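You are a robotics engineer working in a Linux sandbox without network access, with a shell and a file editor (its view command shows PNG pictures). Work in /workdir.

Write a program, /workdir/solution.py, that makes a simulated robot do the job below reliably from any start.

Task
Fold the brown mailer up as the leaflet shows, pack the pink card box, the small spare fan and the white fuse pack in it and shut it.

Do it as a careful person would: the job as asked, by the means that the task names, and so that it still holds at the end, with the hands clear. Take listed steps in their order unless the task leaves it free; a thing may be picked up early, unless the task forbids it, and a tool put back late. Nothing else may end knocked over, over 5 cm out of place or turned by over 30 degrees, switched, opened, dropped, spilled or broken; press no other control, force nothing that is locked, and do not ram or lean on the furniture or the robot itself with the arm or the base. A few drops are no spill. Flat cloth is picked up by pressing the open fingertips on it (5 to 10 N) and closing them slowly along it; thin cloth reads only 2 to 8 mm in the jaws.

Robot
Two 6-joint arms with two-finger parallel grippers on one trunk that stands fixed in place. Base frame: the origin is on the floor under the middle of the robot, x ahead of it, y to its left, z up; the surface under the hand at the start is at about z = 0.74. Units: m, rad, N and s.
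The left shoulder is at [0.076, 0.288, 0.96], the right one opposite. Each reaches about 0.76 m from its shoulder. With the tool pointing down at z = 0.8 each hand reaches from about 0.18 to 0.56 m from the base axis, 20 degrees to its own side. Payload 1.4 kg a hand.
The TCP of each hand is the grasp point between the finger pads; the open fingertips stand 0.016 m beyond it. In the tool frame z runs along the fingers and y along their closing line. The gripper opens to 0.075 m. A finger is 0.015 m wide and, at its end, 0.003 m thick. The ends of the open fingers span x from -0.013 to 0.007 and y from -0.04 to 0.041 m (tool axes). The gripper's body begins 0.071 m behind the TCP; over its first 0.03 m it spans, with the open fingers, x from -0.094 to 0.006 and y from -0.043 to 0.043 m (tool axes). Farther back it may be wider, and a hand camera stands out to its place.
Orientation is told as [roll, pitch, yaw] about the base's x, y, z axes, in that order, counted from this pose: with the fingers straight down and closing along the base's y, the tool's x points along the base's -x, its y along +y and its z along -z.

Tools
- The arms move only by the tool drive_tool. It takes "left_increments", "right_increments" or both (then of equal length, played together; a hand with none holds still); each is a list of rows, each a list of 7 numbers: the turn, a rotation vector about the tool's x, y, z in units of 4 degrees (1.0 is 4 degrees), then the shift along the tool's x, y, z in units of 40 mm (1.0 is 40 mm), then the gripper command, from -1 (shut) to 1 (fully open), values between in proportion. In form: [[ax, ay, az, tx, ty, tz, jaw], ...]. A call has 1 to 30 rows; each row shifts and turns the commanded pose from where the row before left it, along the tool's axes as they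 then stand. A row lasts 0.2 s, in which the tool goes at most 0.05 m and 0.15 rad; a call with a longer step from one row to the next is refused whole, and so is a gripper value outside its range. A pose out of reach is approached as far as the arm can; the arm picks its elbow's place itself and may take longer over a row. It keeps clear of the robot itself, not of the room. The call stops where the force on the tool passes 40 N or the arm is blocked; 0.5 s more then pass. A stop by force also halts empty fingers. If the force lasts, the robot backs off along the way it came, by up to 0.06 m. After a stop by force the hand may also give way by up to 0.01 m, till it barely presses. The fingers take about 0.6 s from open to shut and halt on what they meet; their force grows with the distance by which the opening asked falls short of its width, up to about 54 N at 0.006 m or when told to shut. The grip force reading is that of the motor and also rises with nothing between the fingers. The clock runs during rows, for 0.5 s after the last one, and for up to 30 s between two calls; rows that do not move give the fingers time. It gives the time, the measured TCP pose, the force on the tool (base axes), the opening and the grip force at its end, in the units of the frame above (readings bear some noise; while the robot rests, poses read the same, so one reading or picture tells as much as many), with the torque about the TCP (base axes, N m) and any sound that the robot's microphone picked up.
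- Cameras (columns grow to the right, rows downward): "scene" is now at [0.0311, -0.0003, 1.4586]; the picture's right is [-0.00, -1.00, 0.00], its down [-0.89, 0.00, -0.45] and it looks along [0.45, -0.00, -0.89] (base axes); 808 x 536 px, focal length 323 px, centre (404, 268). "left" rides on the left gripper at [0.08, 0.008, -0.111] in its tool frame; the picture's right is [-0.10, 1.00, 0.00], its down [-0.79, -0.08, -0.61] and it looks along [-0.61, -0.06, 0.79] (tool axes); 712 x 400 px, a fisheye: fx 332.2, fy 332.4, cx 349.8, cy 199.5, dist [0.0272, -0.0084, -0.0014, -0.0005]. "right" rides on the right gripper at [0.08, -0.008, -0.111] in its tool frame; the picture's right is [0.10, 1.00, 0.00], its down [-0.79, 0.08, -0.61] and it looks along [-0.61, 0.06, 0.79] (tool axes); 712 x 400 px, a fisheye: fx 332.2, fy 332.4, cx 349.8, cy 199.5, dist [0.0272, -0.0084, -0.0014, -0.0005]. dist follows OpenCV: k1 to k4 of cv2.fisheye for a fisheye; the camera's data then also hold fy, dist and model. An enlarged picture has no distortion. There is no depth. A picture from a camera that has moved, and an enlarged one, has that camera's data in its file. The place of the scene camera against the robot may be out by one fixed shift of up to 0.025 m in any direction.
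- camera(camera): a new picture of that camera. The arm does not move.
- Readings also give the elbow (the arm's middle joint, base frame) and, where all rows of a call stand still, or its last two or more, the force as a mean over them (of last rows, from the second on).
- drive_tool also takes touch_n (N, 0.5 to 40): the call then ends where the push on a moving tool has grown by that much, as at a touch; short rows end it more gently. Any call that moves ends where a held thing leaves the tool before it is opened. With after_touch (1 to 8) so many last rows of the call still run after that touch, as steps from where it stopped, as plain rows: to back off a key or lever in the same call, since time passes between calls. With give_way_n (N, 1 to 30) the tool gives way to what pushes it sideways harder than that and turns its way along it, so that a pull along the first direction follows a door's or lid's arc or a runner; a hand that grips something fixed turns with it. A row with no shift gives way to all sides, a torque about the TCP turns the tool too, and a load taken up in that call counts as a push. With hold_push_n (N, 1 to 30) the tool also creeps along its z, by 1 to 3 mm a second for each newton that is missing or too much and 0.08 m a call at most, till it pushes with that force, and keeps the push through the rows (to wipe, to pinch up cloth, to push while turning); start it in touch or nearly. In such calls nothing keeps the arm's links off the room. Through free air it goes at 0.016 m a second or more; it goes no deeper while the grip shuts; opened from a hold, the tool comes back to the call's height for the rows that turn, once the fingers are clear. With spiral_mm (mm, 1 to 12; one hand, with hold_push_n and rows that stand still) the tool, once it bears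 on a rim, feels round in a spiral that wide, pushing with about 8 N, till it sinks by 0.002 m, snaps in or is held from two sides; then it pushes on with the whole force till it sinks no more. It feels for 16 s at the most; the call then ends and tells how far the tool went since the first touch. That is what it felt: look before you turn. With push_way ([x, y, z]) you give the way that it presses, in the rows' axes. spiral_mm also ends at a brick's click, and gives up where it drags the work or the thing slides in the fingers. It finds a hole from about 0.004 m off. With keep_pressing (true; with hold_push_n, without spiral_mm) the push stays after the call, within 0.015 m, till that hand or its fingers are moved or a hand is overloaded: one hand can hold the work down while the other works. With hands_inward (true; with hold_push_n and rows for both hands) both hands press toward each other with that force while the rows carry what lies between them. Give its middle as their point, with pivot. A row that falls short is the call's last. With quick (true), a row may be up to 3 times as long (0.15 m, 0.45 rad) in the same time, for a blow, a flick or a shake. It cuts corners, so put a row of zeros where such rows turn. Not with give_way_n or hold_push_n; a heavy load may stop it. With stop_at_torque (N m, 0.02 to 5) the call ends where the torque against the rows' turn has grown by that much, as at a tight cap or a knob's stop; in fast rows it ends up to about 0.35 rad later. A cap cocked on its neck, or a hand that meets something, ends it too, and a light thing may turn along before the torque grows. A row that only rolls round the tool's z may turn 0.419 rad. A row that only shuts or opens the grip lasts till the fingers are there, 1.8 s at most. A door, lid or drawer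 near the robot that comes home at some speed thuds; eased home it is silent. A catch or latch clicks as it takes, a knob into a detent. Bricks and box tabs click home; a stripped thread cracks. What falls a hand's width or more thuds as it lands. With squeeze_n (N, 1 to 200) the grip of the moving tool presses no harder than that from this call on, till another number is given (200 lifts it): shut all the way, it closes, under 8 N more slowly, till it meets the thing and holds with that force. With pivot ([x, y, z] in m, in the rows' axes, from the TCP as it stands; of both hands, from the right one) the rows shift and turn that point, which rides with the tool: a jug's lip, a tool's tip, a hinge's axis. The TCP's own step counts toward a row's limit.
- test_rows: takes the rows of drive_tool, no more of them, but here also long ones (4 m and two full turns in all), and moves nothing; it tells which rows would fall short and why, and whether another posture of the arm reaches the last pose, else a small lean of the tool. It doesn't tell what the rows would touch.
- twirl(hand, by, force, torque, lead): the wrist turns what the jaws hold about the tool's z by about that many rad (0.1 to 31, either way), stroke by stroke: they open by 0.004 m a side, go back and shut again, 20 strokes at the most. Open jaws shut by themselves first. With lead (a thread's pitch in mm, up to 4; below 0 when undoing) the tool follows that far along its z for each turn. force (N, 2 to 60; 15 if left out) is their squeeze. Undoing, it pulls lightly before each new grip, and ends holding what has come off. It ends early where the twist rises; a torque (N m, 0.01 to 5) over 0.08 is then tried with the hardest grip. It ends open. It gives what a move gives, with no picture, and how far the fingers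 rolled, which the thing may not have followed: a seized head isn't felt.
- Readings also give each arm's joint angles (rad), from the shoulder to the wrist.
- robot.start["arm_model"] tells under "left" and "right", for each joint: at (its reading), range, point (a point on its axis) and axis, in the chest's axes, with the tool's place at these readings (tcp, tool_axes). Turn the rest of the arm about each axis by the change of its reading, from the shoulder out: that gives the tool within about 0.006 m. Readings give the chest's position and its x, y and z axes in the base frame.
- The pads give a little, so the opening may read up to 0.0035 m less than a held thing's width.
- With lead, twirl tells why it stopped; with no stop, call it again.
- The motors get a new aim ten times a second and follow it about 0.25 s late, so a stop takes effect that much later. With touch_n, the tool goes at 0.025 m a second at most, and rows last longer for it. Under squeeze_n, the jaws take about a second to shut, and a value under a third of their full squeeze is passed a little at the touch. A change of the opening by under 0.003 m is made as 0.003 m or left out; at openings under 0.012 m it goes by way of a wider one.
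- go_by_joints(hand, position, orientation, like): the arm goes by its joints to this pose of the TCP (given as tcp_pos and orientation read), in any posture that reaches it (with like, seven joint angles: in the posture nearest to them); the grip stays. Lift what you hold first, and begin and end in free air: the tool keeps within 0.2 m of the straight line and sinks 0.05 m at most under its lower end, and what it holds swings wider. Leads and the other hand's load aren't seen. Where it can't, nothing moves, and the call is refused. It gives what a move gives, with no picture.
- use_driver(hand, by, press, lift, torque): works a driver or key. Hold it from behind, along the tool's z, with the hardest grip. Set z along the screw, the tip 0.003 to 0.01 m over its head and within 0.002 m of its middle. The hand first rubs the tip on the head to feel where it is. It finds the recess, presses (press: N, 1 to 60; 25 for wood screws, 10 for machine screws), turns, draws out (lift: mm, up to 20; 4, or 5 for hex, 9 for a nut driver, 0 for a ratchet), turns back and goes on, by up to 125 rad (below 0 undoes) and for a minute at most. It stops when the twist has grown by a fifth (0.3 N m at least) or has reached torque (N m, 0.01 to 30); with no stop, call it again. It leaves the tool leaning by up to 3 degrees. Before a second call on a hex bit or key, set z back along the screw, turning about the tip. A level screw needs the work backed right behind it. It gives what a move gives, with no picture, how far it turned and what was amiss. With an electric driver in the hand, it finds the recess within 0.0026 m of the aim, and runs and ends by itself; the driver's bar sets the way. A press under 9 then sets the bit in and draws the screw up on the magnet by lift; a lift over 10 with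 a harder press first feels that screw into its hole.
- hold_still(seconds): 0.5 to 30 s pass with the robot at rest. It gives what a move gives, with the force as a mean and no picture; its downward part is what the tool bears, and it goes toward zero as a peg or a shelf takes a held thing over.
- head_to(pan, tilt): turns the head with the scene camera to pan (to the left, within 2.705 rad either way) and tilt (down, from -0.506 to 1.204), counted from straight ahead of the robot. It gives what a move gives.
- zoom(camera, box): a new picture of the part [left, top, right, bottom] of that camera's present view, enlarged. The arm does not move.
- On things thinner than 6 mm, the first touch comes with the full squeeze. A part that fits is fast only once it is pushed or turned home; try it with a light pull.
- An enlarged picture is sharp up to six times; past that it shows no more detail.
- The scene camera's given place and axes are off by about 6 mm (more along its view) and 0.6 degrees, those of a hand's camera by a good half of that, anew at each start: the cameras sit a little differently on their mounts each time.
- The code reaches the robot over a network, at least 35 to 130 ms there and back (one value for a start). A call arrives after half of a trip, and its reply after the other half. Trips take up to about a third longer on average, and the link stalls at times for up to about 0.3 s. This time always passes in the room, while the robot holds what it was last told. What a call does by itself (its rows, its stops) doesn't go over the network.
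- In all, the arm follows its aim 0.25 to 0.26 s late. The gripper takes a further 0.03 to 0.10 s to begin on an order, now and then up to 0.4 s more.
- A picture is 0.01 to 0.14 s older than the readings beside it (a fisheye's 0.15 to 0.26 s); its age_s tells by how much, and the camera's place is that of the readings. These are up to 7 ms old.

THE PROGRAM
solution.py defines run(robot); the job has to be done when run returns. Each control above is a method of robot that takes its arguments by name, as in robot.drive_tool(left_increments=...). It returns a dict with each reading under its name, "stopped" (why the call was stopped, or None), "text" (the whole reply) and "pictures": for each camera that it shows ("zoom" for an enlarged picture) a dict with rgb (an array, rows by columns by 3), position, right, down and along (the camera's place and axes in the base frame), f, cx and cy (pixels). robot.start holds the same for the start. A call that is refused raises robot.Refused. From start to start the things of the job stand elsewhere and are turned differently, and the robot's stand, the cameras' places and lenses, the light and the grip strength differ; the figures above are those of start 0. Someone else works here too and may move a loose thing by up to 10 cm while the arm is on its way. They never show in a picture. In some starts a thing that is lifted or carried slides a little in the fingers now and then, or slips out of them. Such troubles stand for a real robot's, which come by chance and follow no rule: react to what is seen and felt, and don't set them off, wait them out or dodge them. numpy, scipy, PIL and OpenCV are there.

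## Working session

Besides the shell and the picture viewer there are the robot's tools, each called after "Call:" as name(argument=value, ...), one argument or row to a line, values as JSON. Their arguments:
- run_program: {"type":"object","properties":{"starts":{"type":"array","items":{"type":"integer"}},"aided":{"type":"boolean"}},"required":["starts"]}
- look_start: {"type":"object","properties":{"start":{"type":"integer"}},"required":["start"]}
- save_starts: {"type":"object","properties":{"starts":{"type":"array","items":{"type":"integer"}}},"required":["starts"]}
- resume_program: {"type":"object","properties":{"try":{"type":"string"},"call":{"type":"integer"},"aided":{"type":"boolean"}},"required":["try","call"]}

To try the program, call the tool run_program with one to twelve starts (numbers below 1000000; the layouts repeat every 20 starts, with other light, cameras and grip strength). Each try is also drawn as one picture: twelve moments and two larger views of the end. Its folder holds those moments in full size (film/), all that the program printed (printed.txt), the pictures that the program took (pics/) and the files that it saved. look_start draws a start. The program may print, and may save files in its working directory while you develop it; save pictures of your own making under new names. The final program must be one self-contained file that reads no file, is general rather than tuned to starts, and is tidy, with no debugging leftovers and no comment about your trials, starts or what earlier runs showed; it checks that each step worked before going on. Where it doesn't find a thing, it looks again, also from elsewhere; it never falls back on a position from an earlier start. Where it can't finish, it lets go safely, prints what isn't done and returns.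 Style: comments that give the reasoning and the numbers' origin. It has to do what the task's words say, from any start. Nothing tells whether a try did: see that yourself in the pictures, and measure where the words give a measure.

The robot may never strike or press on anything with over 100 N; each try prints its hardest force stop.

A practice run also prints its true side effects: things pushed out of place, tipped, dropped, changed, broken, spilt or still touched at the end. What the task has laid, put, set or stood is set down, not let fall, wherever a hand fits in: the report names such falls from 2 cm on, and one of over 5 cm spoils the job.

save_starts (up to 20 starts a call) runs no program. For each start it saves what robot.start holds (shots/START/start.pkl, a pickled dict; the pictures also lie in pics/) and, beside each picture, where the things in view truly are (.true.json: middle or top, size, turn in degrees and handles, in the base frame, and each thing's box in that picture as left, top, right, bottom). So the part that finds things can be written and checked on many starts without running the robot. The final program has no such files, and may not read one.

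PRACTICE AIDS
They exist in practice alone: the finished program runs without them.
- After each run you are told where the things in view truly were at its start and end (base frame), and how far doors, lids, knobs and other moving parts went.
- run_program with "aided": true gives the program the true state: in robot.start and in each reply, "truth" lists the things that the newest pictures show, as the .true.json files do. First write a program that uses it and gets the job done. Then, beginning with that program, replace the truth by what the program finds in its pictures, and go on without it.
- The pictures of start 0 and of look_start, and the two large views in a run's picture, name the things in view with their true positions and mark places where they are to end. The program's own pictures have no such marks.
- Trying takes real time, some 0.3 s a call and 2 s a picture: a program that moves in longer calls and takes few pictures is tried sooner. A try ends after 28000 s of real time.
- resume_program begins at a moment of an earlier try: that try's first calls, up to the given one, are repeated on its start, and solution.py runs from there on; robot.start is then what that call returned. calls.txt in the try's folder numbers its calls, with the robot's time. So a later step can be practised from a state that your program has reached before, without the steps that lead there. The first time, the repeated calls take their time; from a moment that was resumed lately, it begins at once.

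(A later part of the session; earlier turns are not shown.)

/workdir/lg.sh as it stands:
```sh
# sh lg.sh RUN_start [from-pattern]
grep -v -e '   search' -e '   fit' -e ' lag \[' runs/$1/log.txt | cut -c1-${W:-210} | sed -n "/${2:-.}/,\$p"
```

```bash
cd /workdir; sed -n 290,560p src/p7_fold.py; cat src/dev.py off.py mont.py ed.py
```

```text
            return dict(behind(frame, (120, 76.5 if back else -76.5), leaning_at(a/160, *leans)),
                        F=force*frame.R[:, 2], step=6)

        # The back ear may stand up to 35 behind the wall's plane, its tip 28 mm; the fingers come in behind that.
        first = dict(at(-30), p=vec(112, 100, 26)) if back else at(-18)
        name = ear + end(s)
        self.travel(hand, box, dict(backed_off(first, 60), gap=0))
        self.expect(**{name: 88})
        self.move(box, **{hand: [dict(first, step=20), *[at(a, 1) for a in np.linspace(-12, 157, 18)]]})
        self.rep(name + ' top', hand, frame=box)  #D
        self.wait(5)
        self.move(box, **{hand: [*[at(a) for a in np.linspace(147, 60, 8)], dict(by=30*UP - 70*at(60)['R'][:, 2])]})
        self.park(hand)
        self.look(back=5, lid=6)
        if self.angle(name) < 55:
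            raise Trouble('an ear does not stay folded')

    def raise_flap(self, s):
        """Tips the mailer so that a finger gets under the flat side flap, and breaks the flap's first crease."""
        hand, box, hold = worker(s), self.box.mirrored(s), self.hold
        under = on_inner_wall(20, 0)
        self.travel(hand, box, dict(p=under + (70, 0, 25), R=side_tool(60), gap=0, f=1))
        held = self.held_box().mirrored(hold.s)
        self.move(held, **{hold.hand: [dict(hold.pose(*hold.tipped), F=NO_FORCE, step=8)]})
        self.move(box, **{hand: [dict(p=under + (40, 0, 0), f=1), dict(p=under, step=10)]})
        self.move(held, **{hold.hand: [dict(hold.pose(0, hold.outward), step=6), dict(F=-12*UP)]})
        self.expect(**side_angles(s, 45, 0, 0))
        self.move(box, **{hand: [*[raising(a) for a in range(25, 86, 5)], *[raising(a, 0) for a in (70, 55, 40, 30)],
                                 dict(by=(70, 0, 0)), dict(by=(20, 0, 80))]})
        self.park(hand)
        self.look(back=5, lid=6)
        self.rep('flap')  #D
        if self.angle('outer' + end(s)) < 30:
            raise Trouble('the side flap does not stay up')

    def nudge_back_wall(self, then):
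        """A side locks only while the back wall stands at 85 or more, or else the ear is in the way of its top.

        Till the first side holds it, the wall sags to about 80. A push on the wing sets it up for some 20 s.
        """
        def at(back):
            wing = panel('wingR', back=back, lid=self.angle('lid') + 4)
            return dict(behind(wing, (119, 170), side_tool(60, 0)), gap=0, f=0, step=10)

        first = at(self.angle('back') - 12)
        self.travel('right', self.box, backed_off(first, 45))
        self.move(self.box, right=[first, at(98)])
        self.rep('nudged', 'right')  #D
        self.mailer['back'] = 89
        self.move(self.box, right=[dict(backed_off(at(96), 60), step=30), *then])

    def roll_side(self, s):
        """One finger holds the outer wall upright while the other rolls the inner wall over the ears and down."""
        hand, box = worker(s), self.box.mirrored(s)
        outer, rolled = self.angle('outer' + end(s)), self.angle('top' + end(s)) + self.angle('inner' + end(s))

        def rolling(a):
            tip = on_inner_wall(90, a, np.interp(a, (110, 160), (37, 54)))
            u, _, z = tip - (92, 0, np.interp(a, (110, 160), (31, 12)))  # from the finger on the outer wall
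            return dict(p=tip, R=side_tool(np.clip(np.degrees(np.arctan2(z, -u)), 0, 60)), f=1, F=(-1, 0, -1.5),
                        gap=min(np.hypot(u, z) - 3, 70), step=6)

        if rolled < 45:
            ways = [dict(raising(a), gap=np.interp(a, (45, 90), (0, 70))) for a in np.linspace(outer - 10, 90, 11)]
        else:
            # A flap that has sprung open again is curled, so the lower finger has to stand it up.
            ways = [dict(p=panel('outerR', outerR=a).point((119, 0, -2.9)), R=side_tool(60), f=-1, gap=75,
                         F=2*vec(-sind(a), 0, cosd(a)), step=6) for a in np.linspace(outer - 10, 90, 11)]
        before = dict(ways[0], p=ways[0]['p'] + (70, 0, 15), F=NO_FORCE, step=30)
        ways = [before, dict(ways[0], F=NO_FORCE, step=20), *ways[1:]]
        if s > 0:
            self.nudge_back_wall([dict(before, p=before['p']*(1, 1, 0) + 130*UP), before])
        else:
            self.travel(hand, box, before)
        self.expect(**side_angles(s, 89, 81, 99), otherwise=[side_angles(s, 52, 41, 64)])
        self.move(box, **{hand: ways[1:]})
        self.rep('side up')  #D
        for first, last in ((10, 90), (100, 160)):
            if last > rolled:
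                self.move(box, **{hand: [rolling(a) for a in range(first, last + 1, 10) if a > rolled - 25]})
                self.rep(f'roll {last}')  #D
        self.move(box, **{hand: [dict(p=(91, 0, 12), R=side_tool(0), gap=26, f=-1, F=-2.5*UP, step=4)]})
        self.seat_tab(hand, box)

    def clicked(self):
        return any('click' in sound for sound in self.sounds)

    def seat_tab(self, hand, box):
        """Pinches the double wall low down and lets the fingers drag it downward, so that its tab enters the slot."""
        # It takes up to 28 N to bring the walls together (9.6 mm).
        self.move(box, dict(squeeze_n=36), **{hand: [dict(p=(85, 0, 17), gap=-5, f=0, F=NO_FORCE, n=9)]})
        self.rep(f'squeeze {NOW["grip"]}', hand, frame=box)  #D
        shut = self.arms[hand].opening
        # The outer finger slides only in a light grip, and a grip eases only when the jaws let go for a moment.
        # Asking for 0.6 mm less than the walls' thickness then gives about 11 N.
        self.move(box, **{hand: [dict(gap=14, n=4)]})
        self.move(box, **{hand: [dict(gap=shut - 0.6, n=5)]})
        self.rep(f'light {NOW["grip"]}', hand, frame=box)  #D
        # Under a steady push the pads creep along the card. At about 30 N the arm would count as blocked.
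        for force, rows in ((12, 5), (16, 3), (20, 3), (21, 15), (22, 15), (23, 25)):
            if not self.clicked():
                self.move(box, **{hand: [dict(F=-force*UP, n=rows)]})
                self.rep(f'drag {force} {NOW["grip"]}', hand, frame=box)  #D
        self.move(box, **{hand: [dict(F=NO_FORCE), dict(gap=26, n=4), dict(p=(85, -15, 90))]})
        self.park(hand)
        self.look(back=4, lid=6)

    def seat_again(self, s):
        """For a double wall that stands although its tab has not clicked."""
        hand, above = worker(s), dict(p=(85, -15, 95), R=side_tool(0), gap=30, f=0)
        if s > 0:
            self.nudge_back_wall([dict(above, p=(140, -15, 125), step=30), above])
        else:
            self.travel(hand, self.box.mirrored(s), above)
        self.move(self.box.mirrored(s), **{hand: [dict(p=(85, 0, 15), step=10)]})
        self.expect(otherwise=[side_angles(s, 52, 41, 64)])
        self.seat_tab(hand, self.box.mirrored(s))

    def fold_side(self, s):
        """Ears first, then the wall. For the left side, the finished right wall serves as the handle."""
        self.take(front_hold() if s > 0 else side_hold())
        self.carry(*((vec(465, 40, -100), 25, 15) if s > 0 else (vec(460, -60, -81), 12)))
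        self.press_down(self.hold.outward)
        for ear in ('back_ear', 'front_ear'):
            if self.angle(ear + end(s)) < 55:
                self.fold_ear(s, ear)
        self.mark('ears' + end(s))  #D
        self.sounds.clear()
        if self.angle('outer' + end(s)) < 30:
            self.raise_flap(s)
        self.mark('flap' + end(s))  #D
        if self.angle('outer' + end(s)) < 80:
            self.roll_side(s)
        if self.angle('outer' + end(s)) > 80 and not self.clicked():
            self.seat_again(s)
        if self.angle('outer' + end(s)) < 80 or not self.clicked():
            raise Trouble('the side wall did not click into its slot')

    def fold_wing(self, s):
        """Closed fingers push a wing round to 156. The lid gives way to them, and they allow for that."""
        self.take(tray_hold(s))
        self.carry(vec(455, 10*s, -90 - 18*s))
        self.press_down(0)
        hand, box, lid, name = worker(s), self.box.mirrored(s), self.angle('lid'), 'wing' + end(s)

        def at(a):
            frame = panel('wingR', back=89, lid=np.interp(a, (0, 15, 70, 130), (lid, -3, -3, -20)), wingR=a)
            return dict(behind(frame, (119, 164.4), leaning_at(a/160, (-6, 74, 88), (-46, 50, -5))), step=6)

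        self.travel(hand, box, dict(backed_off(at(-30), 60), gap=0))
        self.expect(**{name: 90}, otherwise=[{name: 50}])
        self.move(box, **{hand: [at(-30), at(0)]})
        self.sweep(hand, box, at, (0, 30, 60, 90, 120, 140, 156), 1.5, 4)
        self.wait(5)
        self.move(box, **{hand: [*[dict(at(a), F=NO_FORCE) for a in np.linspace(146, 60, 8)],
                                 dict(by=20*UP - 70*at(60)['R'][:, 2])]})
        self.park(hand)
        self.look(lid=8)
        if self.angle(name) < 78:
            raise Trouble('a wing does not stay folded')

    def crease_tuck(self):
        """Pinches the tuck and folds it to 124, from where it springs back to 68; then tilts the lid forward."""
        self.take(tray_hold(-1))
        self.carry(vec(462, 0, -136))
        self.release('right')
        self.look(lid=6, tuck=10)
        box = self.box

        def at(lid, tuck, force=NO_FORCE):
            return dict(across(panel('tuck', back=89, lid=lid, tuck=tuck), (26, 234.1), 60), F=force, step=8)

        # The wrist cannot follow a lid that leans far back; the closing jaws then straighten the tuck.
        lid, tuck = self.angle('lid'), self.angle('tuck')
        first = dict(at(lid, tuck), R=at(max(lid + tuck, -10), 0)['R'])
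        self.travel('right', box, dict(backed_off(first, 48), gap=60))
        self.confirm()
        self.pinch('right', box, first, 60, (0.8, 5), 'tuck', dict(squeeze_n=200))
        self.expect(lid=12, tuck=68, otherwise=[dict(lid=-20, tuck=40)])
        # The push downward keeps the box in its place.
        for a0, a1 in ((8, 33), (40, 90), (96, 124)):
            self.move(box, right=[at(np.interp(a, (50, 124), (-18, -34)), a,
                                     (0, np.interp(a, (0, 20, 124), (0, -0.5, -1.5)), -5))
                                  for a in np.linspace(a0, a1, 6)])
            self.rep(f'tuck {a1}')  #D
        self.wait(5)
        self.move(box, right=[at(lid, tuck, (0, -1, -3.5))
                              for lid, tuck in ((-25, 105), (-10, 85), (0, 70), (15, 60), (25, 55), (36, 50))])
        self.rep('lid preset')  #D
        self.wait(3)
        self.move(box, right=[at(12, 66)])
        self.release('right', 40)
        self.look()
        if self.angle('tuck') < 55:
            raise Trouble('the tuck does not stay bent')

    def lower_lid(self):
        """The jaws straddle the ridge between lid and tuck. One finger brings the lid down to 68 while the other
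        bends the tuck in, so that it passes behind the front wall.
        """
        def straddle(lid, tuck, on_lid=0, on_tuck=0):
            angles = dict(back=90.5, lid=lid, tuck=tuck)
            a = panel('lid', **angles).point((15, 180, -CARD/2))
            b = panel('tuck', **angles).point((15, 255, -CARD/2))
            y = (b - a)/np.linalg.norm(b - a)
            inward = np.cross((1, 0, 0), y)
            return dict(p=b + 1.5*y - 6.3*sind(32)*inward, R=lid_tool(y), f=1, gap=np.linalg.norm(b - a) - 1, step=6,
                        F=-on_lid*vec(0, cosd(lid), sind(lid)) - on_tuck*vec(0, cosd(lid + tuck), sind(lid + tuck)))

        lid, tuck = self.angle('lid'), self.angle('tuck')
        first = dict(straddle(lid, tuck), R=straddle(max(lid, 10), tuck)['R'])
        first['gap'] += 4
        self.travel('right', self.box, dict(first, p=first['p'] + 36*vec(0, cosd(lid + 36), sind(lid + 36))))
        self.confirm()
        self.expect(lid=53, tuck=70)
        box, offset = self.box, np.zeros(3)
        self.move(box, right=[first])
        # Lid, tuck and the forces on them, which just make their creases give. Each stage makes up for the last's lag.
        for stage in ([(min(lid + 8, 28), tuck, 0.6, 0.2), (28, tuck, 1.2, 0.3), (38, tuck + 3, 1.3, 0.3)],
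                      [(39, 85, 0.8, 1), (40, 95, 0.9, 1.4)], [(41, 106, 1.1, 1.8), (42, 116, 1.4, 2.1)],
                      [(47, 116, 1.5, 2), (52, 116, 1.5, 2)], [(56, 116, 1.5, 2), (60, 116, 1.5, 2)],
                      [(64, 115, 1.5, 2), (68, 113, 1.5, 1.8)]):
            # A lid that is already lower than that needs no force to stay there.
            ways = [straddle(max(to, lid), bent, on_lid*(to > lid), on_tuck) for to, bent, on_lid, on_tuck in stage]
            self.move(box, right=[dict(way, p=way['p'] + offset) for way in ways])
            offset = np.clip(offset + 0.8*(ways[-1]['p'] - box.local(self.arms['right'].tip(1))), -10, 10)
            self.rep(f'lid {np.array(stage[-1][:2])} {np.round(offset)}')  #D

    def shut_lid(self):
        """Once the tuck is behind the front wall, one finger presses the lid home; the tuck's spring keeps it there."""
        def press(lid, line, gap, force):
            return dict(p=panel('lid', back=90.5, lid=lid).point((15, 182, -CARD/2 - 3)) - 4*UP, f=-1, gap=gap, step=5,
                        R=lid_tool(vec(0, -sind(line), cosd(line))), F=-force*vec(0, cosd(lid), sind(lid)))

        self.look()
        if self.angle('lid') < 66:
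            self.lower_lid()
            self.move(self.box, right=[press(71, 116, 42, 2), press(77, 102, 52, 2.5)])
        else:
            self.travel('right', self.box, press(50, 92, 58, 0))
        self.move(self.box, right=[press(83, 92, 58, 2.5), press(88, 85, 58, 3), press(91, 85, 58, 6)])
        self.rep('pressed', 'right', f=-1)  #D
        # The shut lid's top is 65 mm high, and 13 mm higher when a wing stands on one of the things.
        home = self.box.local(self.arms['right'].tip(-1))[2] < 70
        # Had the tuck come down outside the front wall, the lid would spring back to 53.
        self.expect(lid=90, tuck=90, otherwise=[dict(lid=53, tuck=70)])
        self.wait(10)
        self.move(self.box, right=[dict(F=NO_FORCE), dict(by=(20, 0, 70), step=10)])
        self.park()
        self.look()
        if self.angle('lid') < 81 or not home:
            raise Trouble('the lid does not stay shut')


import pickle, sys, time, base64, zlib, traceback
np.set_printoptions(precision=1, suppress=True, linewidth=200)
def say(*a):
    with open('log.txt', 'a') as f: print(*a, file=f)
TN = {'front wall': 'front', 'back wall': 'back', 'lid': 'lid', 'tuck flap': 'tuck'}
for _n, _w in (('R', 'right'), ('L', 'left')): TN.update({_w+' front ear': 'front_ear'+_n, _w+' back ear': 'back_ear'+_n, _w+' outer wall': 'outer'+_n, _w+' wall top': 'top'+_n, _w+' inner wall': 'inner'+_n, _w+' lid wing': 'wing'+_n})
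TRUE = {}; THINGS = {}; SHOWN = {}; NOW = dict(t=0, pic=0, grip=0)
class Spy:
    def __init__(s, robot): s.r = robot; s.start = dict(robot.start); s.start['pictures'] = {**{h: dict(position=(0, 0, 0), right=(1, 0, 0), down=(0, 1, 0), along=(0, 0, 1)) for h in SIDE}, **(robot.start.get('pictures') or {})}; s.Refused = robot.Refused; s.got(robot.start)
    def got(s, r):
        NOW['t'] = r.get('time', NOW['t'])
        if 'left_gripper_force' in r: NOW['grip'] = (r['left_gripper_force'], r['right_gripper_force'])
        for t in r.get('truth', []):
            n = t['name'].replace('brown mailer ', ''); THINGS[n] = t
            if n in TN: TRUE[TN[n]] = t['now']
            if n == 'brown mailer': TRUE.update(x=1000*t['centre'][0], y=1000*t['centre'][1], z=1000*t['centre'][2]-741.4, yaw=t['yaw'], tilt=t['tilt'])
        odd = [l for l in r.get('text', '').split('\n') if any(k in l for k in ('heard', 'stopped in', 'out of reach'))]
        if odd: say('   NOTE', *[l[:160] for l in odd])
        return r
    def __getattr__(s, n):
        def call(**k):
            r = s.got(getattr(s.r, n)(**k))
            if r.get('pictures'): NOW['pic'] += 1; pickle.dump((NOW['pic'], NOW['t'], n, k, dict(TRUE), {a: b for a, b in THINGS.items() if a not in TN}), open('truth.pkl', 'ab'))
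            return r
        return call
def short(k): return k.replace('front_ear', 'fe').replace('back_ear', 'be')
def _rep(s, tag, *hs, f=0, frame=None):
    fr = frame or (s.box if s.mailer else WORLD); o = f"{NOW['t']:.0f} {tag} "
    for h in hs: a = s.arms[h]; o += f"{h[0]}{np.round(fr.local(a.tip(f))).astype(int).tolist()} g{a.opening:.1f} F{np.round(a.force@fr.R).astype(int).tolist()} ".replace(', ', ',')
    ch = {k: round(v) for k, v in TRUE.items() if abs(SHOWN.get(k, 0)-v) >= 1.5}; SHOWN.update(ch)
    say(o+' '.join(f'{short(k)}={v}' for k, v in ch.items()))
def _seen(s, wrong, state, sure, found):
    say(f"   seen #{NOW['pic']} wrong{wrong:.0f} n{found} "+' '.join(f"{short(k)}={state[k]:.0f}({wrap(state[k]-TRUE.get(k, state[k])):+.1f})" for k, v in sure.items()))
def _check(s, paths):
    n = max(map(len, paths.values())); g = []
    for k in sorted(set(list(range(0, n, 3))+[n-1])):
        S = {h: s.arms[h].spheres(paths[h][k] if h in paths else None) for h in SIDE}
        g.append((clearance(S['left'], (), S['right']), min(clearance(a, [STAND]) for a in S.values()), min(clearance(a, s.table.solids()[2:]) for a in S.values())))
    g = np.min(g, 0)
    if g.min() < 10: say('   TIGHT hands,stand,leaflet', np.round(g))
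def _calibrated(s, fun):
    r = fun[39:].reshape(-1, 6)
    say('CAL', len(r), 'worst rms', np.sort(np.sqrt((r**2).mean(1)))[-4:], 'blank err', [round(float(wrap(s.mailer[k]-TRUE.get(k, 0))), 1) for k in ('x', 'y', 'yaw')])
def _plain(o):
    if isinstance(o, Frame): return ('Frame', o.origin, o.R)
    return o
def _mark(s, name):
    s.wait(0.5); say('MARK', name, NOW['t'])
    d = {k: v for k, v in s.__dict__.items() if k not in ('random', 'robot', 'arms', 'items', 'scene', 'carried', 'hold', 'table', 'troubles')}; d['hold'] = s.hold and s.hold.__dict__
    pickle.dump((d, {h: {k: _plain(v) for k, v in a.__dict__.items()} for h, a in s.arms.items()}, [(i.pose, 0) for i in s.items], TRUE, (s.table.edge, s.table.ends, s.table.leaflet[0].corners)), open(f'ck_{name}.pkl', 'wb'))
def _resume(s):
    d, A, poses, T, tab = pickle.loads(zlib.decompress(base64.b64decode(CK))); s.__dict__.update(d); TRUE.update(T)
    for h, a in s.arms.items(): a.__dict__.update({k: Frame(*v[1:]) if isinstance(v, tuple) and isinstance(v[0], str) else v for k, v in A[h].items()})
    for i, p in zip(s.items, poses): i.pose = None if p[1] else p[0]
    if s.hold: h = Hold.__new__(Hold); h.__dict__.update(s.hold); s.hold = h
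    s.table = Table.__new__(Table); s.table.edge, s.table.ends = tab[:2]; s.table.leaflet = prism(tab[2][:, :2], TABLE, 1100)
    s.overview()
Body.rep, Body.seen, Body.check, Body.calibrated, Body.mark, Body.resume = _rep, _seen, _check, _calibrated, _mark, _resume
CK = None
def _found(s, item, pose=0):
    T = THINGS.get(item.name); p = item.pose if isinstance(pose, int) else pose
    if not T: return say('   item', item.colour, p)
    c = 1000*np.array(T['centre'])
    say('   item', item.colour, p, *(('in box', s.box.local(c)) if p is None else ('err', p[:2]-c[:2], round(wrap(p[2]-T['yaw'], 90), 1), 'z', round(c[2]-748, 1))), 'tilt', T['tilt'])
Body.found = _found; FIRST = 0; STOP = False; LAST = 99
# offline harness: the program with a kinematic stand-in for the robot
import glob,json,subprocess
exec(''.join(open(f).read() for f in sorted(glob.glob('src/p[1-9]*.py'))+['src/dev.py']))
LAY=pickle.load(open('lay.pkl','rb'))
def say(*a): print(*a)
def load(f):
    p={k:np.array(v) if isinstance(v,list) else v for k,v in json.load(open(f[:-4]+'.json')).items()}; p['rgb']=cv2.imread(f)[...,::-1].copy(); return p
def overlay(view,solids,im=None,col=(255,0,0)):
    im=view.rgb.copy() if im is None else im
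    for p,f in solids:
        n=len(p.corners)//2
        for C in (p.corners[:n],p.corners[n:])[:1+(p.offsets[-1]>3)]:
            Q=f.point(np.vstack([np.linspace(a,b,5) for a,b in zip(C,np.roll(C,-1,0))]))
            cv2.polylines(im,[np.round(view.project(Q).clip(-2000,2000)*16).astype('i4')],True,col,1,cv2.LINE_AA,4)
    return im
def montage(ims,n=3,s=0.6,name='pics/a.png'):
    W,H=int(808*s),int(536*s); o=[]
    for a in ims:
        k=min(W/a.shape[1],H/a.shape[0]); a=cv2.resize(a,None,fx=k,fy=k,interpolation=cv2.INTER_AREA); z=np.zeros((H,W,3),'u1'); z[:min(H,a.shape[0]),:min(W,a.shape[1])]=a[:H,:W]; o.append(z)
    while len(o)%n: o.append(o[0]*0)
    cv2.imwrite(name,np.vstack([np.hstack(o[i:i+n]) for i in range(0,len(o),n)])[...,::-1])
def fit_held(v,i,f): return f
class Fake:
    Refused=ZeroDivisionError
    def __init__(s,n): s.start=pickle.load(open(f'shots/{n}/start.pkl','rb')); s.calls=0; s.rows=0
def fake_table(edge,left=475,right=516,leaflet=420):
    t=Table.__new__(Table); t.edge=edge; t.ends=dict(left=left,right=right); t.leaflet=block((edge+leaflet,1200),(-200,200),(TABLE,1100))
    t.bare=((MAP[...,0]>edge)&(MAP[...,0]<edge+leaflet)&(MAP[...,1]<left)&(MAP[...,1]>-right)).astype('u1'); return t
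class Dry(Job):
    def __init__(s,n,edge=None):
        Job.__init__(s,Fake(n)); L=LAY[n]; s.mailer=dict(L['blank']); s.table=fake_table(edge or L['edge']); s.quiet=True; s.worst={}; s.tag=''
        for it in s.items: it.pose=vec(*L['items'].get(it.name,(500,-280,10)))
    def drive(s,paths,options=None):
        for h,p in paths.items():
            a=s.arms[h]; a.rows(p); q=a.solve(*a.goal); a.measured=a.sent=forward(h,q-a.joint_error(q)); a.opening=a.gap if a.gap>=0 else s.carried[0].width(s.carried[2]) if s.carried else 9 if s.mailer.get('outerR',0)>80 and h=='right' and not s.mailer.get('wingL') and not s.mailer.get('outerL') else 2; a.lag=a.lag*0
        s.robot.calls+=1; s.robot.rows+=len(p); s.sounds.append('click'); return dict(text='',stopped=None)
    def wait(s,t): s.robot.rows+=5*t
    def look(s,**k): s.robot.rows+=25; s.doubts=[]
    def find(s,item): pass
    def has_arrived(s,item): return item.pose is None
    def seen(s,*a): pass
    def rep(s,*a,**k):
        s.tag=a[0]
        if not s.quiet: print(a[0])
    def mark(s,n): pass
    def found(s,*a): pass
    def hand_view(s,h): return None,None
    def overview(s): return None
    def check(s,paths):
        n=max(map(len,paths.values()))
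        for k in sorted(set(list(range(0,n,3))+[n-1])):
            S={h:s.arms[h].spheres(paths[h][k] if h in paths else None) for h in SIDE}
            v=dict(hands=clearance(S['left'],(),S['right']),stand=min(clearance(a,[STAND]) for a in S.values()),walls=min(clearance(a,s.table.solids()[2:]) for a in S.values()))
            if not paths[list(paths)[0]][k] is None: v.update({'q'+h[0]:100*s.arms[h].spare(*paths[h][k][:2]) for h in paths})
            for a,b in v.items(): s.worst[a]=min(s.worst.get(a,(999,'')),(b,s.tag))
    def show(s): o=' '.join(f'{k}:{v:.0f}@{t}' for k,(v,t) in sorted(s.worst.items(),key=lambda e:e[1][0])[:4]); s.worst={}; return o
def from_mark(run,mark):
    """A Dry job in the state of a checkpoint."""
    global CK
    d=f'runs/{run}'; c=Dry(int(d.split('start')[1])%20); CK=base64.b64encode(zlib.compress(open(f'{d}/ck_{mark}.pkl','rb').read())); c.resume()
    c.table.bare=fake_table(c.table.edge).bare
    return c
import sys,cv2,numpy as np
n=int(sys.argv[1]); s=float(sys.argv[2]); W,H=int(808*s),int(536*s); o=[]
for f in sys.argv[3:]:
    a=cv2.imread(f); k=min(W/a.shape[1],H/a.shape[0]); a=cv2.resize(a,None,fx=k,fy=k,interpolation=cv2.INTER_AREA); z=np.zeros((H,W,3),'u1'); z[:min(H,a.shape[0]),:min(W,a.shape[1])]=a[:H,:W]; o.append(z)
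while len(o)%n: o.append(o[0]*0)
cv2.imwrite('pics/a.png',np.vstack([np.hstack(o[i:i+n]) for i in range(0,len(o),n)]))
def sub(f,a,b):
    s=open(f).read(); assert s.count(a)==1,(f,a,s.count(a)); open(f,'w').write(s.replace(a,b))
def cut(f,a,z,b):
    s=open(f).read(); i=s.index(a); j=len(s) if z is None else s.index(z,i); open(f,'w').write(s[:i]+b+s[j:])
K,M,S,O,C,L,F,P,J,D=['src/'+n for n in ('p1_kin.py','p2_model.py','p3_see.py','p4_motion.py','p5_cell.py','p6_slide.py','p7_fold.py','p8_pack.py','p9_job.py','dev.py')]
```

```bash
cd /workdir; p=runs/086_start54/pics; python3 mont.py 3 0.6 $p/009_scene.png $p/016_left.png $p/024_left.png $p/035_left.png $p/047_left.png $p/076_right.png $p/080_right.png $p/083_right.png $(ls $p/*_right.png | sed -n 8p)
```

```text
(no output)
```

View /workdir/pics/a.png

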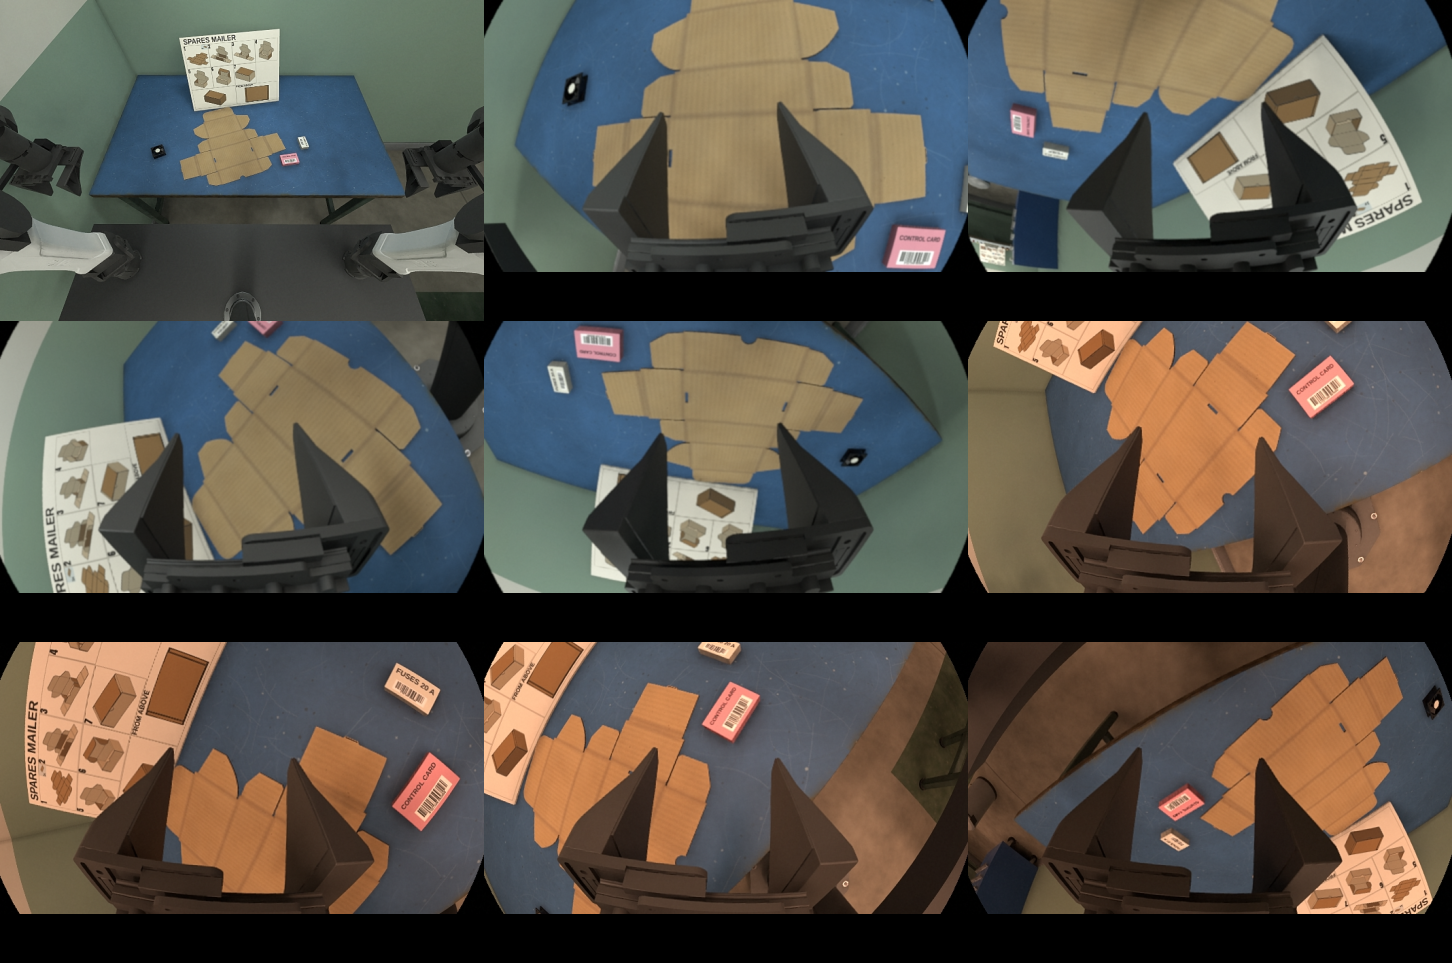

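Call:
save_starts(
  starts=[200,201,202,203,204,205,206,207,208,209,210,211,212,213,214,215,216,217,218,219],
)

```text
shots/200: start.pkl, pics/000_scene.true.json, pics/000_right.true.json, pics/000_left.true.json
shots/201: start.pkl, pics/000_scene.true.json, pics/000_right.true.json, pics/000_left.true.json
shots/202: start.pkl, pics/000_scene.true.json, pics/000_right.true.json, pics/000_left.true.json
shots/203: start.pkl, pics/000_scene.true.json, pics/000_right.true.json, pics/000_left.true.json
shots/204: start.pkl, pics/000_scene.true.json, pics/000_right.true.json, pics/000_left.true.json
shots/205: start.pkl, pics/000_scene.true.json, pics/000_right.true.json, pics/000_left.true.json
shots/206: start.pkl, pics/000_scene.true.json, pics/000_right.true.json, pics/000_left.true.json
shots/207: start.pkl, pics/000_scene.true.json, pics/000_right.true.json, pics/000_left.true.json
shots/208: start.pkl, pics/000_scene.true.json, pics/000_right.true.json, pics/000_left.true.json
shots/209: start.pkl, pics/000_scene.true.json, pics/000_right.true.json, pics/000_left.true.json
shots/210: start.pkl, pics/000_scene.true.json, pics/000_right.true.json, pics/000_left.true.json
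shots/211: start.pkl, pics/000_scene.true.json, pics/000_right.true.json, pics/000_left.true.json
shots/212: start.pkl, pics/000_scene.true.json, pics/000_right.true.json, pics/000_left.true.json
shots/213: start.pkl, pics/000_scene.true.json, pics/000_right.true.json, pics/000_left.true.json
shots/214: start.pkl, pics/000_scene.true.json, pics/000_right.true.json, pics/000_left.true.json
shots/215: start.pkl, pics/000_scene.true.json, pics/000_right.true.json, pics/000_left.true.json
shots/216: start.pkl, pics/000_scene.true.json, pics/000_right.true.json, pics/000_left.true.json
shots/217: start.pkl, pics/000_scene.true.json, pics/000_right.true.json, pics/000_left.true.json
shots/218: start.pkl, pics/000_scene.true.json, pics/000_right.true.json, pics/000_left.true.json
shots/219: start.pkl, pics/000_scene.true.json, pics/000_right.true.json, pics/000_left.true.json
```

```bash
cd /workdir; sh lg.sh 086_start55 | head -70; ls shots | wc -l; ls shots | tr '\n' ' '
```

```text
== 0 look round and calibrate the arms
   seen #4 wrong51 n236 x=506(+3.2) y=-6(+16.8) yaw=105(-0.5)
   seen #19 wrong49 n238 x=506(+3.1) y=-6(+16.8) yaw=105(-0.5)
   seen #34 wrong49 n237 x=506(+3.1) y=-6(+16.8) yaw=105(-0.5)
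CAL 28 worst rms [10.2 10.2 10.3 11.4] blank err [-2.8, -3.2, -0.0]
CAL 28 worst rms [0.6 0.7 0.7 0.8] blank err [-2.7, -3.3, -0.0]
MARK s1 249.1
== 1 move the things out of the way
   seen #37 wrong47 n271 x=500(-2.7) y=-26(-3.3) yaw=105(-0.0)
   item pink [ 438.1 -356.2   67.1] err [-5.9 -3.2] 0.1 z 0.0 tilt 0
   item black [425.  276.2  67.7] err [-2.  -2.8] -0.3 z 0.0 tilt 0
   item white [ 404.  -246.3    6.3] err [-5.  -3.3] -0.7 z 0.0 tilt 0
   aside black [425.  276.2  67.7] -> [408. 354.   0.] 180 0
   item black [425.5 276.7  67.8] err [-1.5 -2.3] -0.2 z 0.0 tilt 0
267 grip black l[309,-4,25] g49.6 F[0,0,2] x=503 y=-23 yaw=105
270 grip black l[389,-7,27] g49.6 F[1,-2,1] 
273 grip black l[391,-7,-1] g49.6 F[0,0,0] 
   aside white [ 404.  -246.3    6.3] -> [ 396. -450.  -90.] 270 0
   item white [ 405.7 -246.6    6.4] err [-3.3 -3.6] -0.6 z 0.0 tilt 0
298 grip white r[-188,148,29] g54.7 F[1,0,3] 
303 grip white r[-381,211,28] g54.7 F[-1,-1,-2] 
306 grip white r[-383,211,2] g54.7 F[0,1,-1] 
MARK s2 315.7
== 2 fold the front wall
   window 299.5 339.5
   seen #48 wrong47 n272 x=500(-2.7) y=-26(-3.3) yaw=105(-0.0)
316 slid 
   stroke [500.3 -26.3 105. ] -> [479.6 -16.2 150. ] [133.2 -53.3] [-101  119] [False, False]
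   seen #49 wrong2748 n230 x=500(-2.7) y=-26(-3.3) yaw=105(-0.0)
   seen #51 wrong2674 n230 x=500(-2.6) y=-26(-3.3) yaw=105(-0.0)
   seen #52 wrong2391 n199 x=500(-3.5) y=-24(-3.2) yaw=107(+0.1)
   seen #54 wrong2420 n199 x=500(-3.5) y=-24(-3.2) yaw=107(-0.8)
   seen #55 wrong2756 n187 x=489(-3.0) y=-20(-3.6) yaw=115(-0.6)
   seen #57 wrong2722 n179 x=489(-3.5) y=-19(-3.0) yaw=116(-0.0)
   seen #58 wrong3058 n174 x=478(-3.0) y=-17(-3.5) yaw=123(-0.3)
   seen #60 wrong13309 n20 x=412(-68.8) y=18(+31.2) yaw=145(+21.7)
358 TROUBLE the mailer does not look as it should l[142,-57,-3] g0.0 F[2,4,-2] r[-108,124,-2] g0.0 F[-4,-7,-4] x=481 y=-13 yaw=123
['attempt:2072', 'fold_front:1493', 'slide_blank:1301', 'stroke:1277', 'look:1011']
   window 299.5 339.5
   seen #61 wrong49 n241 x=478(-3.4) y=-15(-3.2) yaw=124(-0.3)
386 slid 
   stroke [477.6 -15.2 123.7] -> [533.  -21.2 123.7] [220.3 -28. ] [-133.2   53.3] [False, False]
   seen #62 wrong709 n206 x=478(-3.5) y=-15(-3.3) yaw=124(-0.3)
   seen #63 wrong1416 n208 x=488(-3.7) y=-18(-3.0) yaw=123(-0.8)
   seen #64 wrong1405 n233 x=505(-3.4) y=-20(-3.3) yaw=124(-0.6)
   seen #65 wrong1152 n253 x=524(-2.7) y=-22(-3.6) yaw=126(-0.1)
   seen #66 wrong1052 n262 x=535(-3.6) y=-22(-3.8) yaw=126(-0.3)
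   seen #67 wrong1174 n266 x=537(-2.5) y=-22(-3.8) yaw=126(-0.3)
   seen #68 wrong1404 n265 x=538(-3.4) y=-22(-3.9) yaw=126(-0.3)
      end lags [-17.3  -6.1   3.4] [-12.7  -2.2   1.7] off by 7 7 4
   seen #69 wrong49 n297 x=537(-2.8) y=-22(-3.9) yaw=126(-0.4)
453 slid x=540 y=-18 yaw=126
   stroke [537.2 -21.9 125.6] -> [487.2  -0.5 170.6] [133.2 -53.3] [-73.  209.3] [False, False]
   seen #70 wrong1945 n249 x=537(-2.8) y=-22(-3.9) yaw=126(-0.4)
   seen #72 wrong1911 n245 x=537(-2.8) y=-22(-3.8) yaw=126(-0.4)
   seen #73 wrong1652 n232 x=527(-3.5) y=-13(-4.0) yaw=132(-0.9)
   seen #75 wrong1674 n232 x=528(-2.5) y=-13(-3.9) yaw=132(-0.8)
   seen #76 wrong2000 n195 x=513(-2.5) y=-6(-3.8) yaw=143(-0.1)
   seen #78 wrong2134 n195 x=512(-2.6) y=-6(-3.8) yaw=143(-0.0)
   seen #79 wrong2612 n183 x=503(-3.0) y=-2(-3.5) yaw=151(-0.5)
   seen #81 wrong2647 n184 x=503(-3.0) y=-2(-3.4) yaw=152(-0.5)
   seen #82 wrong2200 n177 x=486(-2.7) y=-2(-2.9) yaw=159(-0.4)
   seen #84 wrong2056 n182 x=486(-2.8) y=-2(-2.9) yaw=159(-0.3)
   seen #85 wrong1644 n214 x=479(-3.5) y=-3(-3.8) yaw=168(-0.3)
   seen #87 wrong1556 n210 x=479(-3.5) y=-3(-3.8) yaw=168(-0.3)
   seen #88 wrong3126 n230 x=478(-3.5) y=-3(-4.2) yaw=170(-0.6)
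   seen #90 wrong3361 n222 x=478(-3.5) y=-3(-4.1) yaw=170(-0.5)
   seen #91 wrong3883 n230 x=478(-3.5) y=-3(-4.0) yaw=171(-0.5)
   seen #93 wrong3901 n228 x=478(-3.4) y=-3(-4.0) yaw=171(-0.5)
   seen #94 wrong3545 n230 x=478(-3.5) y=-3(-4.1) yaw=171(-0.5)
40
0 1 10 11 12 13 14 15 16 17 18 19 2 200 201 202 203 204 205 206 207 208 209 210 211 212 213 214 215 216 217 218 219 3 4 5 6 7 8 9 
```

```bash
cd /workdir; sh lg.sh 086_start55 | sed -n 71,120p; ls runs/086_start55/pics/*.png | tail -60 | xargs -n1 basename | tr '\n' ' '
```

```text
   seen #96 wrong3741 n231 x=478(-3.4) y=-3(-4.0) yaw=171(-0.5)
      end lags [4.4 3.5 3.3] [-16.4  -1.1   2.1] off by 10 9 6
   seen #97 wrong59 n260 x=478(-3.1) y=-3(-3.8) yaw=171(-0.4)
545 slid x=481 y=1 yaw=171
   stroke [477.9  -2.8 170.6] -> [421.1  32.2 200.6] [ -60 -115] [-133.2   53.3] [False, False]
   seen #98 wrong4184 n254 x=478(-3.1) y=-3(-3.8) yaw=171(-0.4)
   seen #100 wrong4234 n251 x=478(-3.1) y=-3(-3.8) yaw=171(-0.4)
572 TROUBLE the mailer does not look as it should l[-63,-129,30] g0.0 F[-4,1,-1] r[-147,67,33] g0.0 F[-7,-4,-1] 
['attempt:2072', 'fold_front:1493', 'slide_blank:1299', 'look:1011']
   window 299.5 339.5
   seen #101 wrong60 n266 x=478(-3.1) y=-3(-3.8) yaw=171(-0.4)
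602 slid 
   stroke [477.9  -2.8 170.6] -> [477.4  38.  170.6] [133.2  53.3] [-73.  209.3] [True, False]
   seen #102 wrong737 n241 x=478(-3.2) y=-3(-4.1) yaw=171(-0.3)
   seen #103 wrong2060 n211 x=474(-2.7) y=30(-4.0) yaw=172(+0.1)
   seen #105 wrong14450 n5 x=358(-119.3) y=-57(-91.1) yaw=134(-37.6)
635 TROUBLE the mailer does not look as it should l[140,56,-8] g0.0 F[3,-2,2] r[-79,203,0] g0.0 F[-5,-2,-1] x=477 y=34
['attempt:2072', 'fold_front:1493', 'slide_blank:1301', 'stroke:1277', 'look:1011']
   window 299.5 339.5
   seen #106 wrong68 n254 x=474(-3.1) y=31(-2.8) yaw=172(-0.4)
665 slid 
   stroke [473.9  31.2 171.6] -> [485.7  89.9 171.6] [-133.2  -53.3] [-35.  270.5] [False, False]
   seen #107 wrong967 n246 x=474(-3.1) y=31(-2.7) yaw=172(-0.4)
   seen #108 wrong3086 n251 x=474(-3.2) y=31(-2.7) yaw=172(-0.4)
   seen #110 wrong3127 n252 x=474(-3.0) y=31(-2.8) yaw=172(-0.4)
   NOTE stopped in row 6 (right hand): the force on the tool passed its limit at 40 N (the readings are from after the stop); the commanded pose is now the measured one
707 TROUBLE stopped in row 6 (right hand): the force on the tool passed its limit at 40 N (the readings are from after the stop) l[-142,-79,1] g0.0 F[2,-1,1] r[-27,285,1] g0.0 F[2,2,0] 
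['attempt:2072', 'fold_front:1493', 'slide_blank:1301', 'stroke:1274', 'move:840']
   window 299.5 339.5
   seen #111 wrong67 n254 x=472(-3.1) y=31(-3.6) yaw=172(+0.1)
732 slid x=475
   stroke [471.9  31.4 172.1] -> [448.5  60.  172.1] [195.   47.4] [-101  119] [True, False]
   seen #112 wrong1126 n186 x=471(-3.5) y=31(-4.4) yaw=172(+0.3)
   seen #113 wrong2767 n190 x=467(-3.4) y=41(-4.0) yaw=171(-0.1)
   seen #115 wrong11305 n7 x=345(-124.6) y=-32(-77.4) yaw=139(-32.4)
769 TROUBLE the mailer does not look as it should l[195,53,-8] g0.0 F[3,-2,1] r[-114,122,0] g0.0 F[6,1,-1] x=470 y=45
['attempt:2072', 'fold_front:1493', 'slide_blank:1301', 'stroke:1277', 'look:1011']
   window 299.5 339.5
   seen #116 wrong63 n233 x=467(-3.1) y=44(-3.3) yaw=171(-0.9)
800 slid y=47
800 TROUBLE there is no way to slide the blank l[317,-377,214] g0.0 F[1,2,-1] r[169,547,199] g0.0 F[2,-2,-2] 
['attempt:2072', 'fold_front:1493', 'slide_blank:1294', 'next_stroke:1253']
   window 299.5 339.5
   seen #117 wrong68 n233 x=467(-3.1) y=44(-3.3) yaw=171(-0.9)
800 slid 
   stroke [466.9  43.7 171.1] -> [477.   49.3 171.1] [-133.2  -53.3] [133.2  53.3] [False, True]
   seen #118 wrong797 n205 x=467(-3.0) y=44(-3.2) yaw=171(-0.9)
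   seen #119 wrong2088 n196 x=470(-2.4) y=44(-2.9) yaw=170(-0.5)
   seen #121 wrong13241 n3 x=376(-96.1) y=59(+11.9) yaw=152(-18.6)
853 TROUBLE the mailer does not look as it should l[-137,-66,-1] g0.0 F[-9,1,-3] r[140,58,-4] g0.0 F[-1,-3,-2] x=472
205_zoom.png 209_zoom.png 211_zoom.png 213_zoom.png 215_zoom.png 217_zoom.png 219_zoom.png 226_zoom.png 231_zoom.png 232_scene.png 233_zoom.png 237_zoom.png 238_scene.png 239_zoom.png 241_zoom.png 242_scene.png 243_zoom.png 245_zoom.png 246_scene.png 247_zoom.png 249_zoom.png 250_scene.png 251_zoom.png 253_zoom.png 254_scene.png 255_zoom.png 257_zoom.png 258_scene.png 259_zoom.png 261_zoom.png 262_scene.png 263_zoom.png 265_zoom.png 266_scene.png 267_zoom.png 273_zoom.png 279_zoom.png 280_scene.png 281_zoom.png 290_zoom.png 296_zoom.png 300_zoom.png 301_scene.png 302_zoom.png 311_zoom.png 317_zoom.png 321_zoom.png 322_scene.png 323_zoom.png 333_zoom.png 339_zoom.png 343_zoom.png 344_scene.png 345_zoom.png 354_zoom.png 355_zoom.png 361_zoom.png 365_zoom.png 366_scene.png 367_zoom.png 
```

```bash
cd /workdir; cat > t13.py <<'E'
import glob,cv2,numpy as np,sys
dirs=sorted(glob.glob('shots/*'),key=lambda d:int(d.split('/')[1]))
seen={int(d.split('/')[1]):d for d in dirs}
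for d in sorted(glob.glob('runs/*')):
    n=int(d.split('start')[1])
    if n not in seen and glob.glob(d+'/pics/000_left.png'): seen[n]=d
for n,d in sorted(seen.items()):
    o=f'{n:4d}'
    for c in ('scene','left','right'):
        im=cv2.GaussianBlur(cv2.imread(f'{d}/pics/000_{c}.png')[...,::-1].astype('f4'),(0,0),1.5)
        g=im[420:470,330:480] if c=='scene' else im[335:395,250:460]
        m=np.median(g.reshape(-1,3),0)
        o+=f' | {m.mean():3.0f} {np.log(m[0]/m[2]):+.2f} {np.log(m[1]**2/m[0]/m[2])/2:+.2f}'
    print(o)
E
python3 t13.py
```

```text
   0 |  64 +0.06 +0.02 |  31 +0.05 +0.03 |  37 +0.09 +0.03
   1 |  48 -0.09 +0.01 |  49 -0.15 -0.00 |  37 -0.12 -0.01
   2 |  50 -0.05 +0.02 |  39 -0.06 +0.03 |  45 +0.01 +0.02
   3 |  61 +0.04 +0.00 |  46 +0.04 +0.02 |  46 +0.06 +0.01
   4 |  53 -0.06 +0.01 |  36 +0.02 +0.02 |  39 -0.01 +0.02
   5 |  51 +0.06 +0.01 |  43 +0.10 +0.03 |  50 +0.13 +0.03
   6 |  44 -0.12 -0.00 |  43 -0.08 +0.02 |  46 -0.02 +0.03
   7 |  56 -0.01 -0.02 |  39 -0.13 +0.02 |  47 -0.04 +0.00
   8 |  56 -0.11 +0.01 |  46 +0.06 +0.00 |  42 -0.03 +0.03
   9 |  48 -0.00 +0.01 |  43 -0.03 +0.02 |  47 +0.04 +0.01
  10 |  52 +0.05 -0.01 |  49 +0.04 +0.01 |  62 +0.02 +0.01
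  11 |  58 -0.11 +0.00 |  35 +0.03 +0.02 |  34 -0.05 +0.02
  12 |  56 -0.06 +0.02 |  37 +0.08 +0.02 |  43 -0.03 +0.04
  13 |  72 +0.02 -0.01 |  62 +0.07 +0.01 |  51 +0.01 +0.01
  14 |  65 -0.04 +0.00 |  40 +0.03 +0.01 |  49 +0.06 +0.01
  15 |  63 +0.07 -0.00 |  55 +0.02 +0.02 |  56 +0.07 +0.01
  16 |  49 -0.10 +0.01 |  36 -0.08 +0.03 |  53 -0.11 +0.02
  17 |  63 -0.02 +0.00 |  43 -0.12 +0.03 |  37 +0.04 -0.00
  18 |  44 -0.06 +0.01 |  40 -0.10 +0.02 |  41 -0.12 +0.03
  19 |  55 -0.01 +0.00 |  35 +0.03 +0.01 |  41 +0.03 +0.01
  22 |  61 -0.06 -0.02 |  46 +0.03 -0.01 |  54 -0.02 -0.01
  24 |  67 +0.11 +0.00 |  40 +0.06 +0.01 |  41 -0.06 +0.04
  25 |  61 -0.02 +0.02 |  46 +0.03 +0.04 |  50 -0.10 +0.04
  26 |  47 -0.10 +0.03 |  47 -0.00 +0.03 |  38 -0.03 +0.03
  29 |  60 +0.04 +0.02 |  34 -0.06 +0.02 |  42 +0.03 +0.01
  31 |  54 -0.02 +0.01 |  40 -0.09 +0.05 |  50 -0.04 +0.02
  40 |  49 -0.02 -0.00 |  40 +0.02 +0.03 |  38 +0.12 +0.00
  43 |  60 +0.01 +0.01 |  43 +0.02 +0.03 |  41 +0.02 +0.03
  45 |  52 -0.11 -0.01 |  39 +0.04 +0.01 |  33 +0.02 -0.02
  47 |  70 +0.06 +0.01 |  40 +0.07 +0.04 |  58 +0.08 +0.02
  48 |  67 +0.03 +0.01 |  47 +0.07 +0.03 |  38 +0.14 +0.02
  50 |  53 +0.02 +0.02 |  43 +0.02 +0.04 |  38 +0.04 +0.06
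  53 |  59 -0.01 +0.00 |  56 -0.01 +0.02 |  45 -0.01 +0.03
  54 |  59 +0.09 +0.06 |  38 +0.07 +0.04 |  37 +0.69 -0.01
  55 |  80 +0.16 -0.01 |  45 +0.12 +0.01 |  35 +0.23 -0.01
  56 |  53 -0.02 -0.00 |  24 -0.06 +0.04 |  32 +0.05 +0.01
 200 |  53 +0.11 -0.00 |  46 +0.15 +0.02 |  36 +0.15 +0.01
 201 |  64 +0.04 +0.02 |  42 -0.02 +0.03 |  65 -0.01 +0.01
 202 |  59 +0.05 +0.02 |  38 -0.07 +0.01 |  31 -0.16 +0.02
 203 |  57 -0.00 +0.00 |  47 -0.01 +0.01 |  41 -0.08 +0.03
 204 |  59 +0.02 -0.01 |  31 +0.21 -0.00 |  43 +0.01 +0.01
 205 |  57 -0.15 -0.01 |  44 -0.01 -0.01 |  39 -0.09 +0.01
 206 |  62 -0.02 +0.03 |  47 +0.12 +0.04 |  47 +0.06 +0.02
 207 |  79 +0.08 -0.00 |  56 +0.09 +0.01 |  55 +0.11 +0.01
 208 |  55 -0.02 -0.02 |  36 -0.00 +0.00 |  35 +0.03 -0.01
 209 |  57 +0.04 -0.00 |  48 +0.13 -0.01 |  44 -0.07 +0.02
 210 |  65 -0.08 +0.00 |  48 +0.10 +0.00 |  48 -0.03 +0.01
 211 |  73 -0.05 +0.01 |  46 +0.04 +0.04 |  51 +0.03 +0.02
 212 |  63 +0.01 -0.02 |  40 +0.10 +0.01 |  54 +0.11 +0.02
 213 |  64 -0.04 -0.01 |  60 +0.00 -0.00 |  46 +0.03 -0.01
 214 |  65 +0.08 +0.01 |  38 +0.09 +0.03 |  46 +0.02 +0.03
 215 |  58 -0.06 -0.02 |  38 -0.02 +0.02 |  42 -0.19 +0.03
 216 |  61 +0.11 +0.00 |  53 +0.21 -0.00 |  56 +0.19 +0.00
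 217 |  70 +0.02 -0.01 |  51 -0.06 +0.01 |  46 -0.01 +0.00
 218 |  61 -0.09 +0.01 |  45 -0.08 +0.05 |  57 -0.07 +0.03
 219 |  54 -0.04 +0.01 |  44 +0.05 +0.04 |  42 +0.02 +0.02
```

Call:
save_starts(
  starts=[220,221,222,223,224,225,226,227,228,229,230,231,232,233,234,235,236,237,238,239],
)

```text
shots/220: start.pkl, pics/000_scene.true.json, pics/000_right.true.json, pics/000_left.true.json
shots/221: start.pkl, pics/000_scene.true.json, pics/000_right.true.json, pics/000_left.true.json
shots/222: start.pkl, pics/000_scene.true.json, pics/000_right.true.json, pics/000_left.true.json
shots/223: start.pkl, pics/000_scene.true.json, pics/000_right.true.json, pics/000_left.true.json
shots/224: start.pkl, pics/000_scene.true.json, pics/000_right.true.json, pics/000_left.true.json
shots/225: start.pkl, pics/000_scene.true.json, pics/000_right.true.json, pics/000_left.true.json
shots/226: start.pkl, pics/000_scene.true.json, pics/000_right.true.json, pics/000_left.true.json
shots/227: start.pkl, pics/000_scene.true.json, pics/000_right.true.json, pics/000_left.true.json
shots/228: start.pkl, pics/000_scene.true.json, pics/000_right.true.json, pics/000_left.true.json
shots/229: start.pkl, pics/000_scene.true.json, pics/000_right.true.json, pics/000_left.true.json
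shots/230: start.pkl, pics/000_scene.true.json, pics/000_right.true.json, pics/000_left.true.json
shots/231: start.pkl, pics/000_scene.true.json, pics/000_right.true.json, pics/000_left.true.json
shots/232: start.pkl, pics/000_scene.true.json, pics/000_right.true.json, pics/000_left.true.json
shots/233: start.pkl, pics/000_scene.true.json, pics/000_right.true.json, pics/000_left.true.json
shots/234: start.pkl, pics/000_scene.true.json, pics/000_right.true.json, pics/000_left.true.json
shots/235: start.pkl, pics/000_scene.true.json, pics/000_right.true.json, pics/000_left.true.json
shots/236: start.pkl, pics/000_scene.true.json, pics/000_right.true.json, pics/000_left.true.json
shots/237: start.pkl, pics/000_scene.true.json, pics/000_right.true.json, pics/000_left.true.json
shots/238: start.pkl, pics/000_scene.true.json, pics/000_right.true.json, pics/000_left.true.json
shots/239: start.pkl, pics/000_scene.true.json, pics/000_right.true.json, pics/000_left.true.json
```

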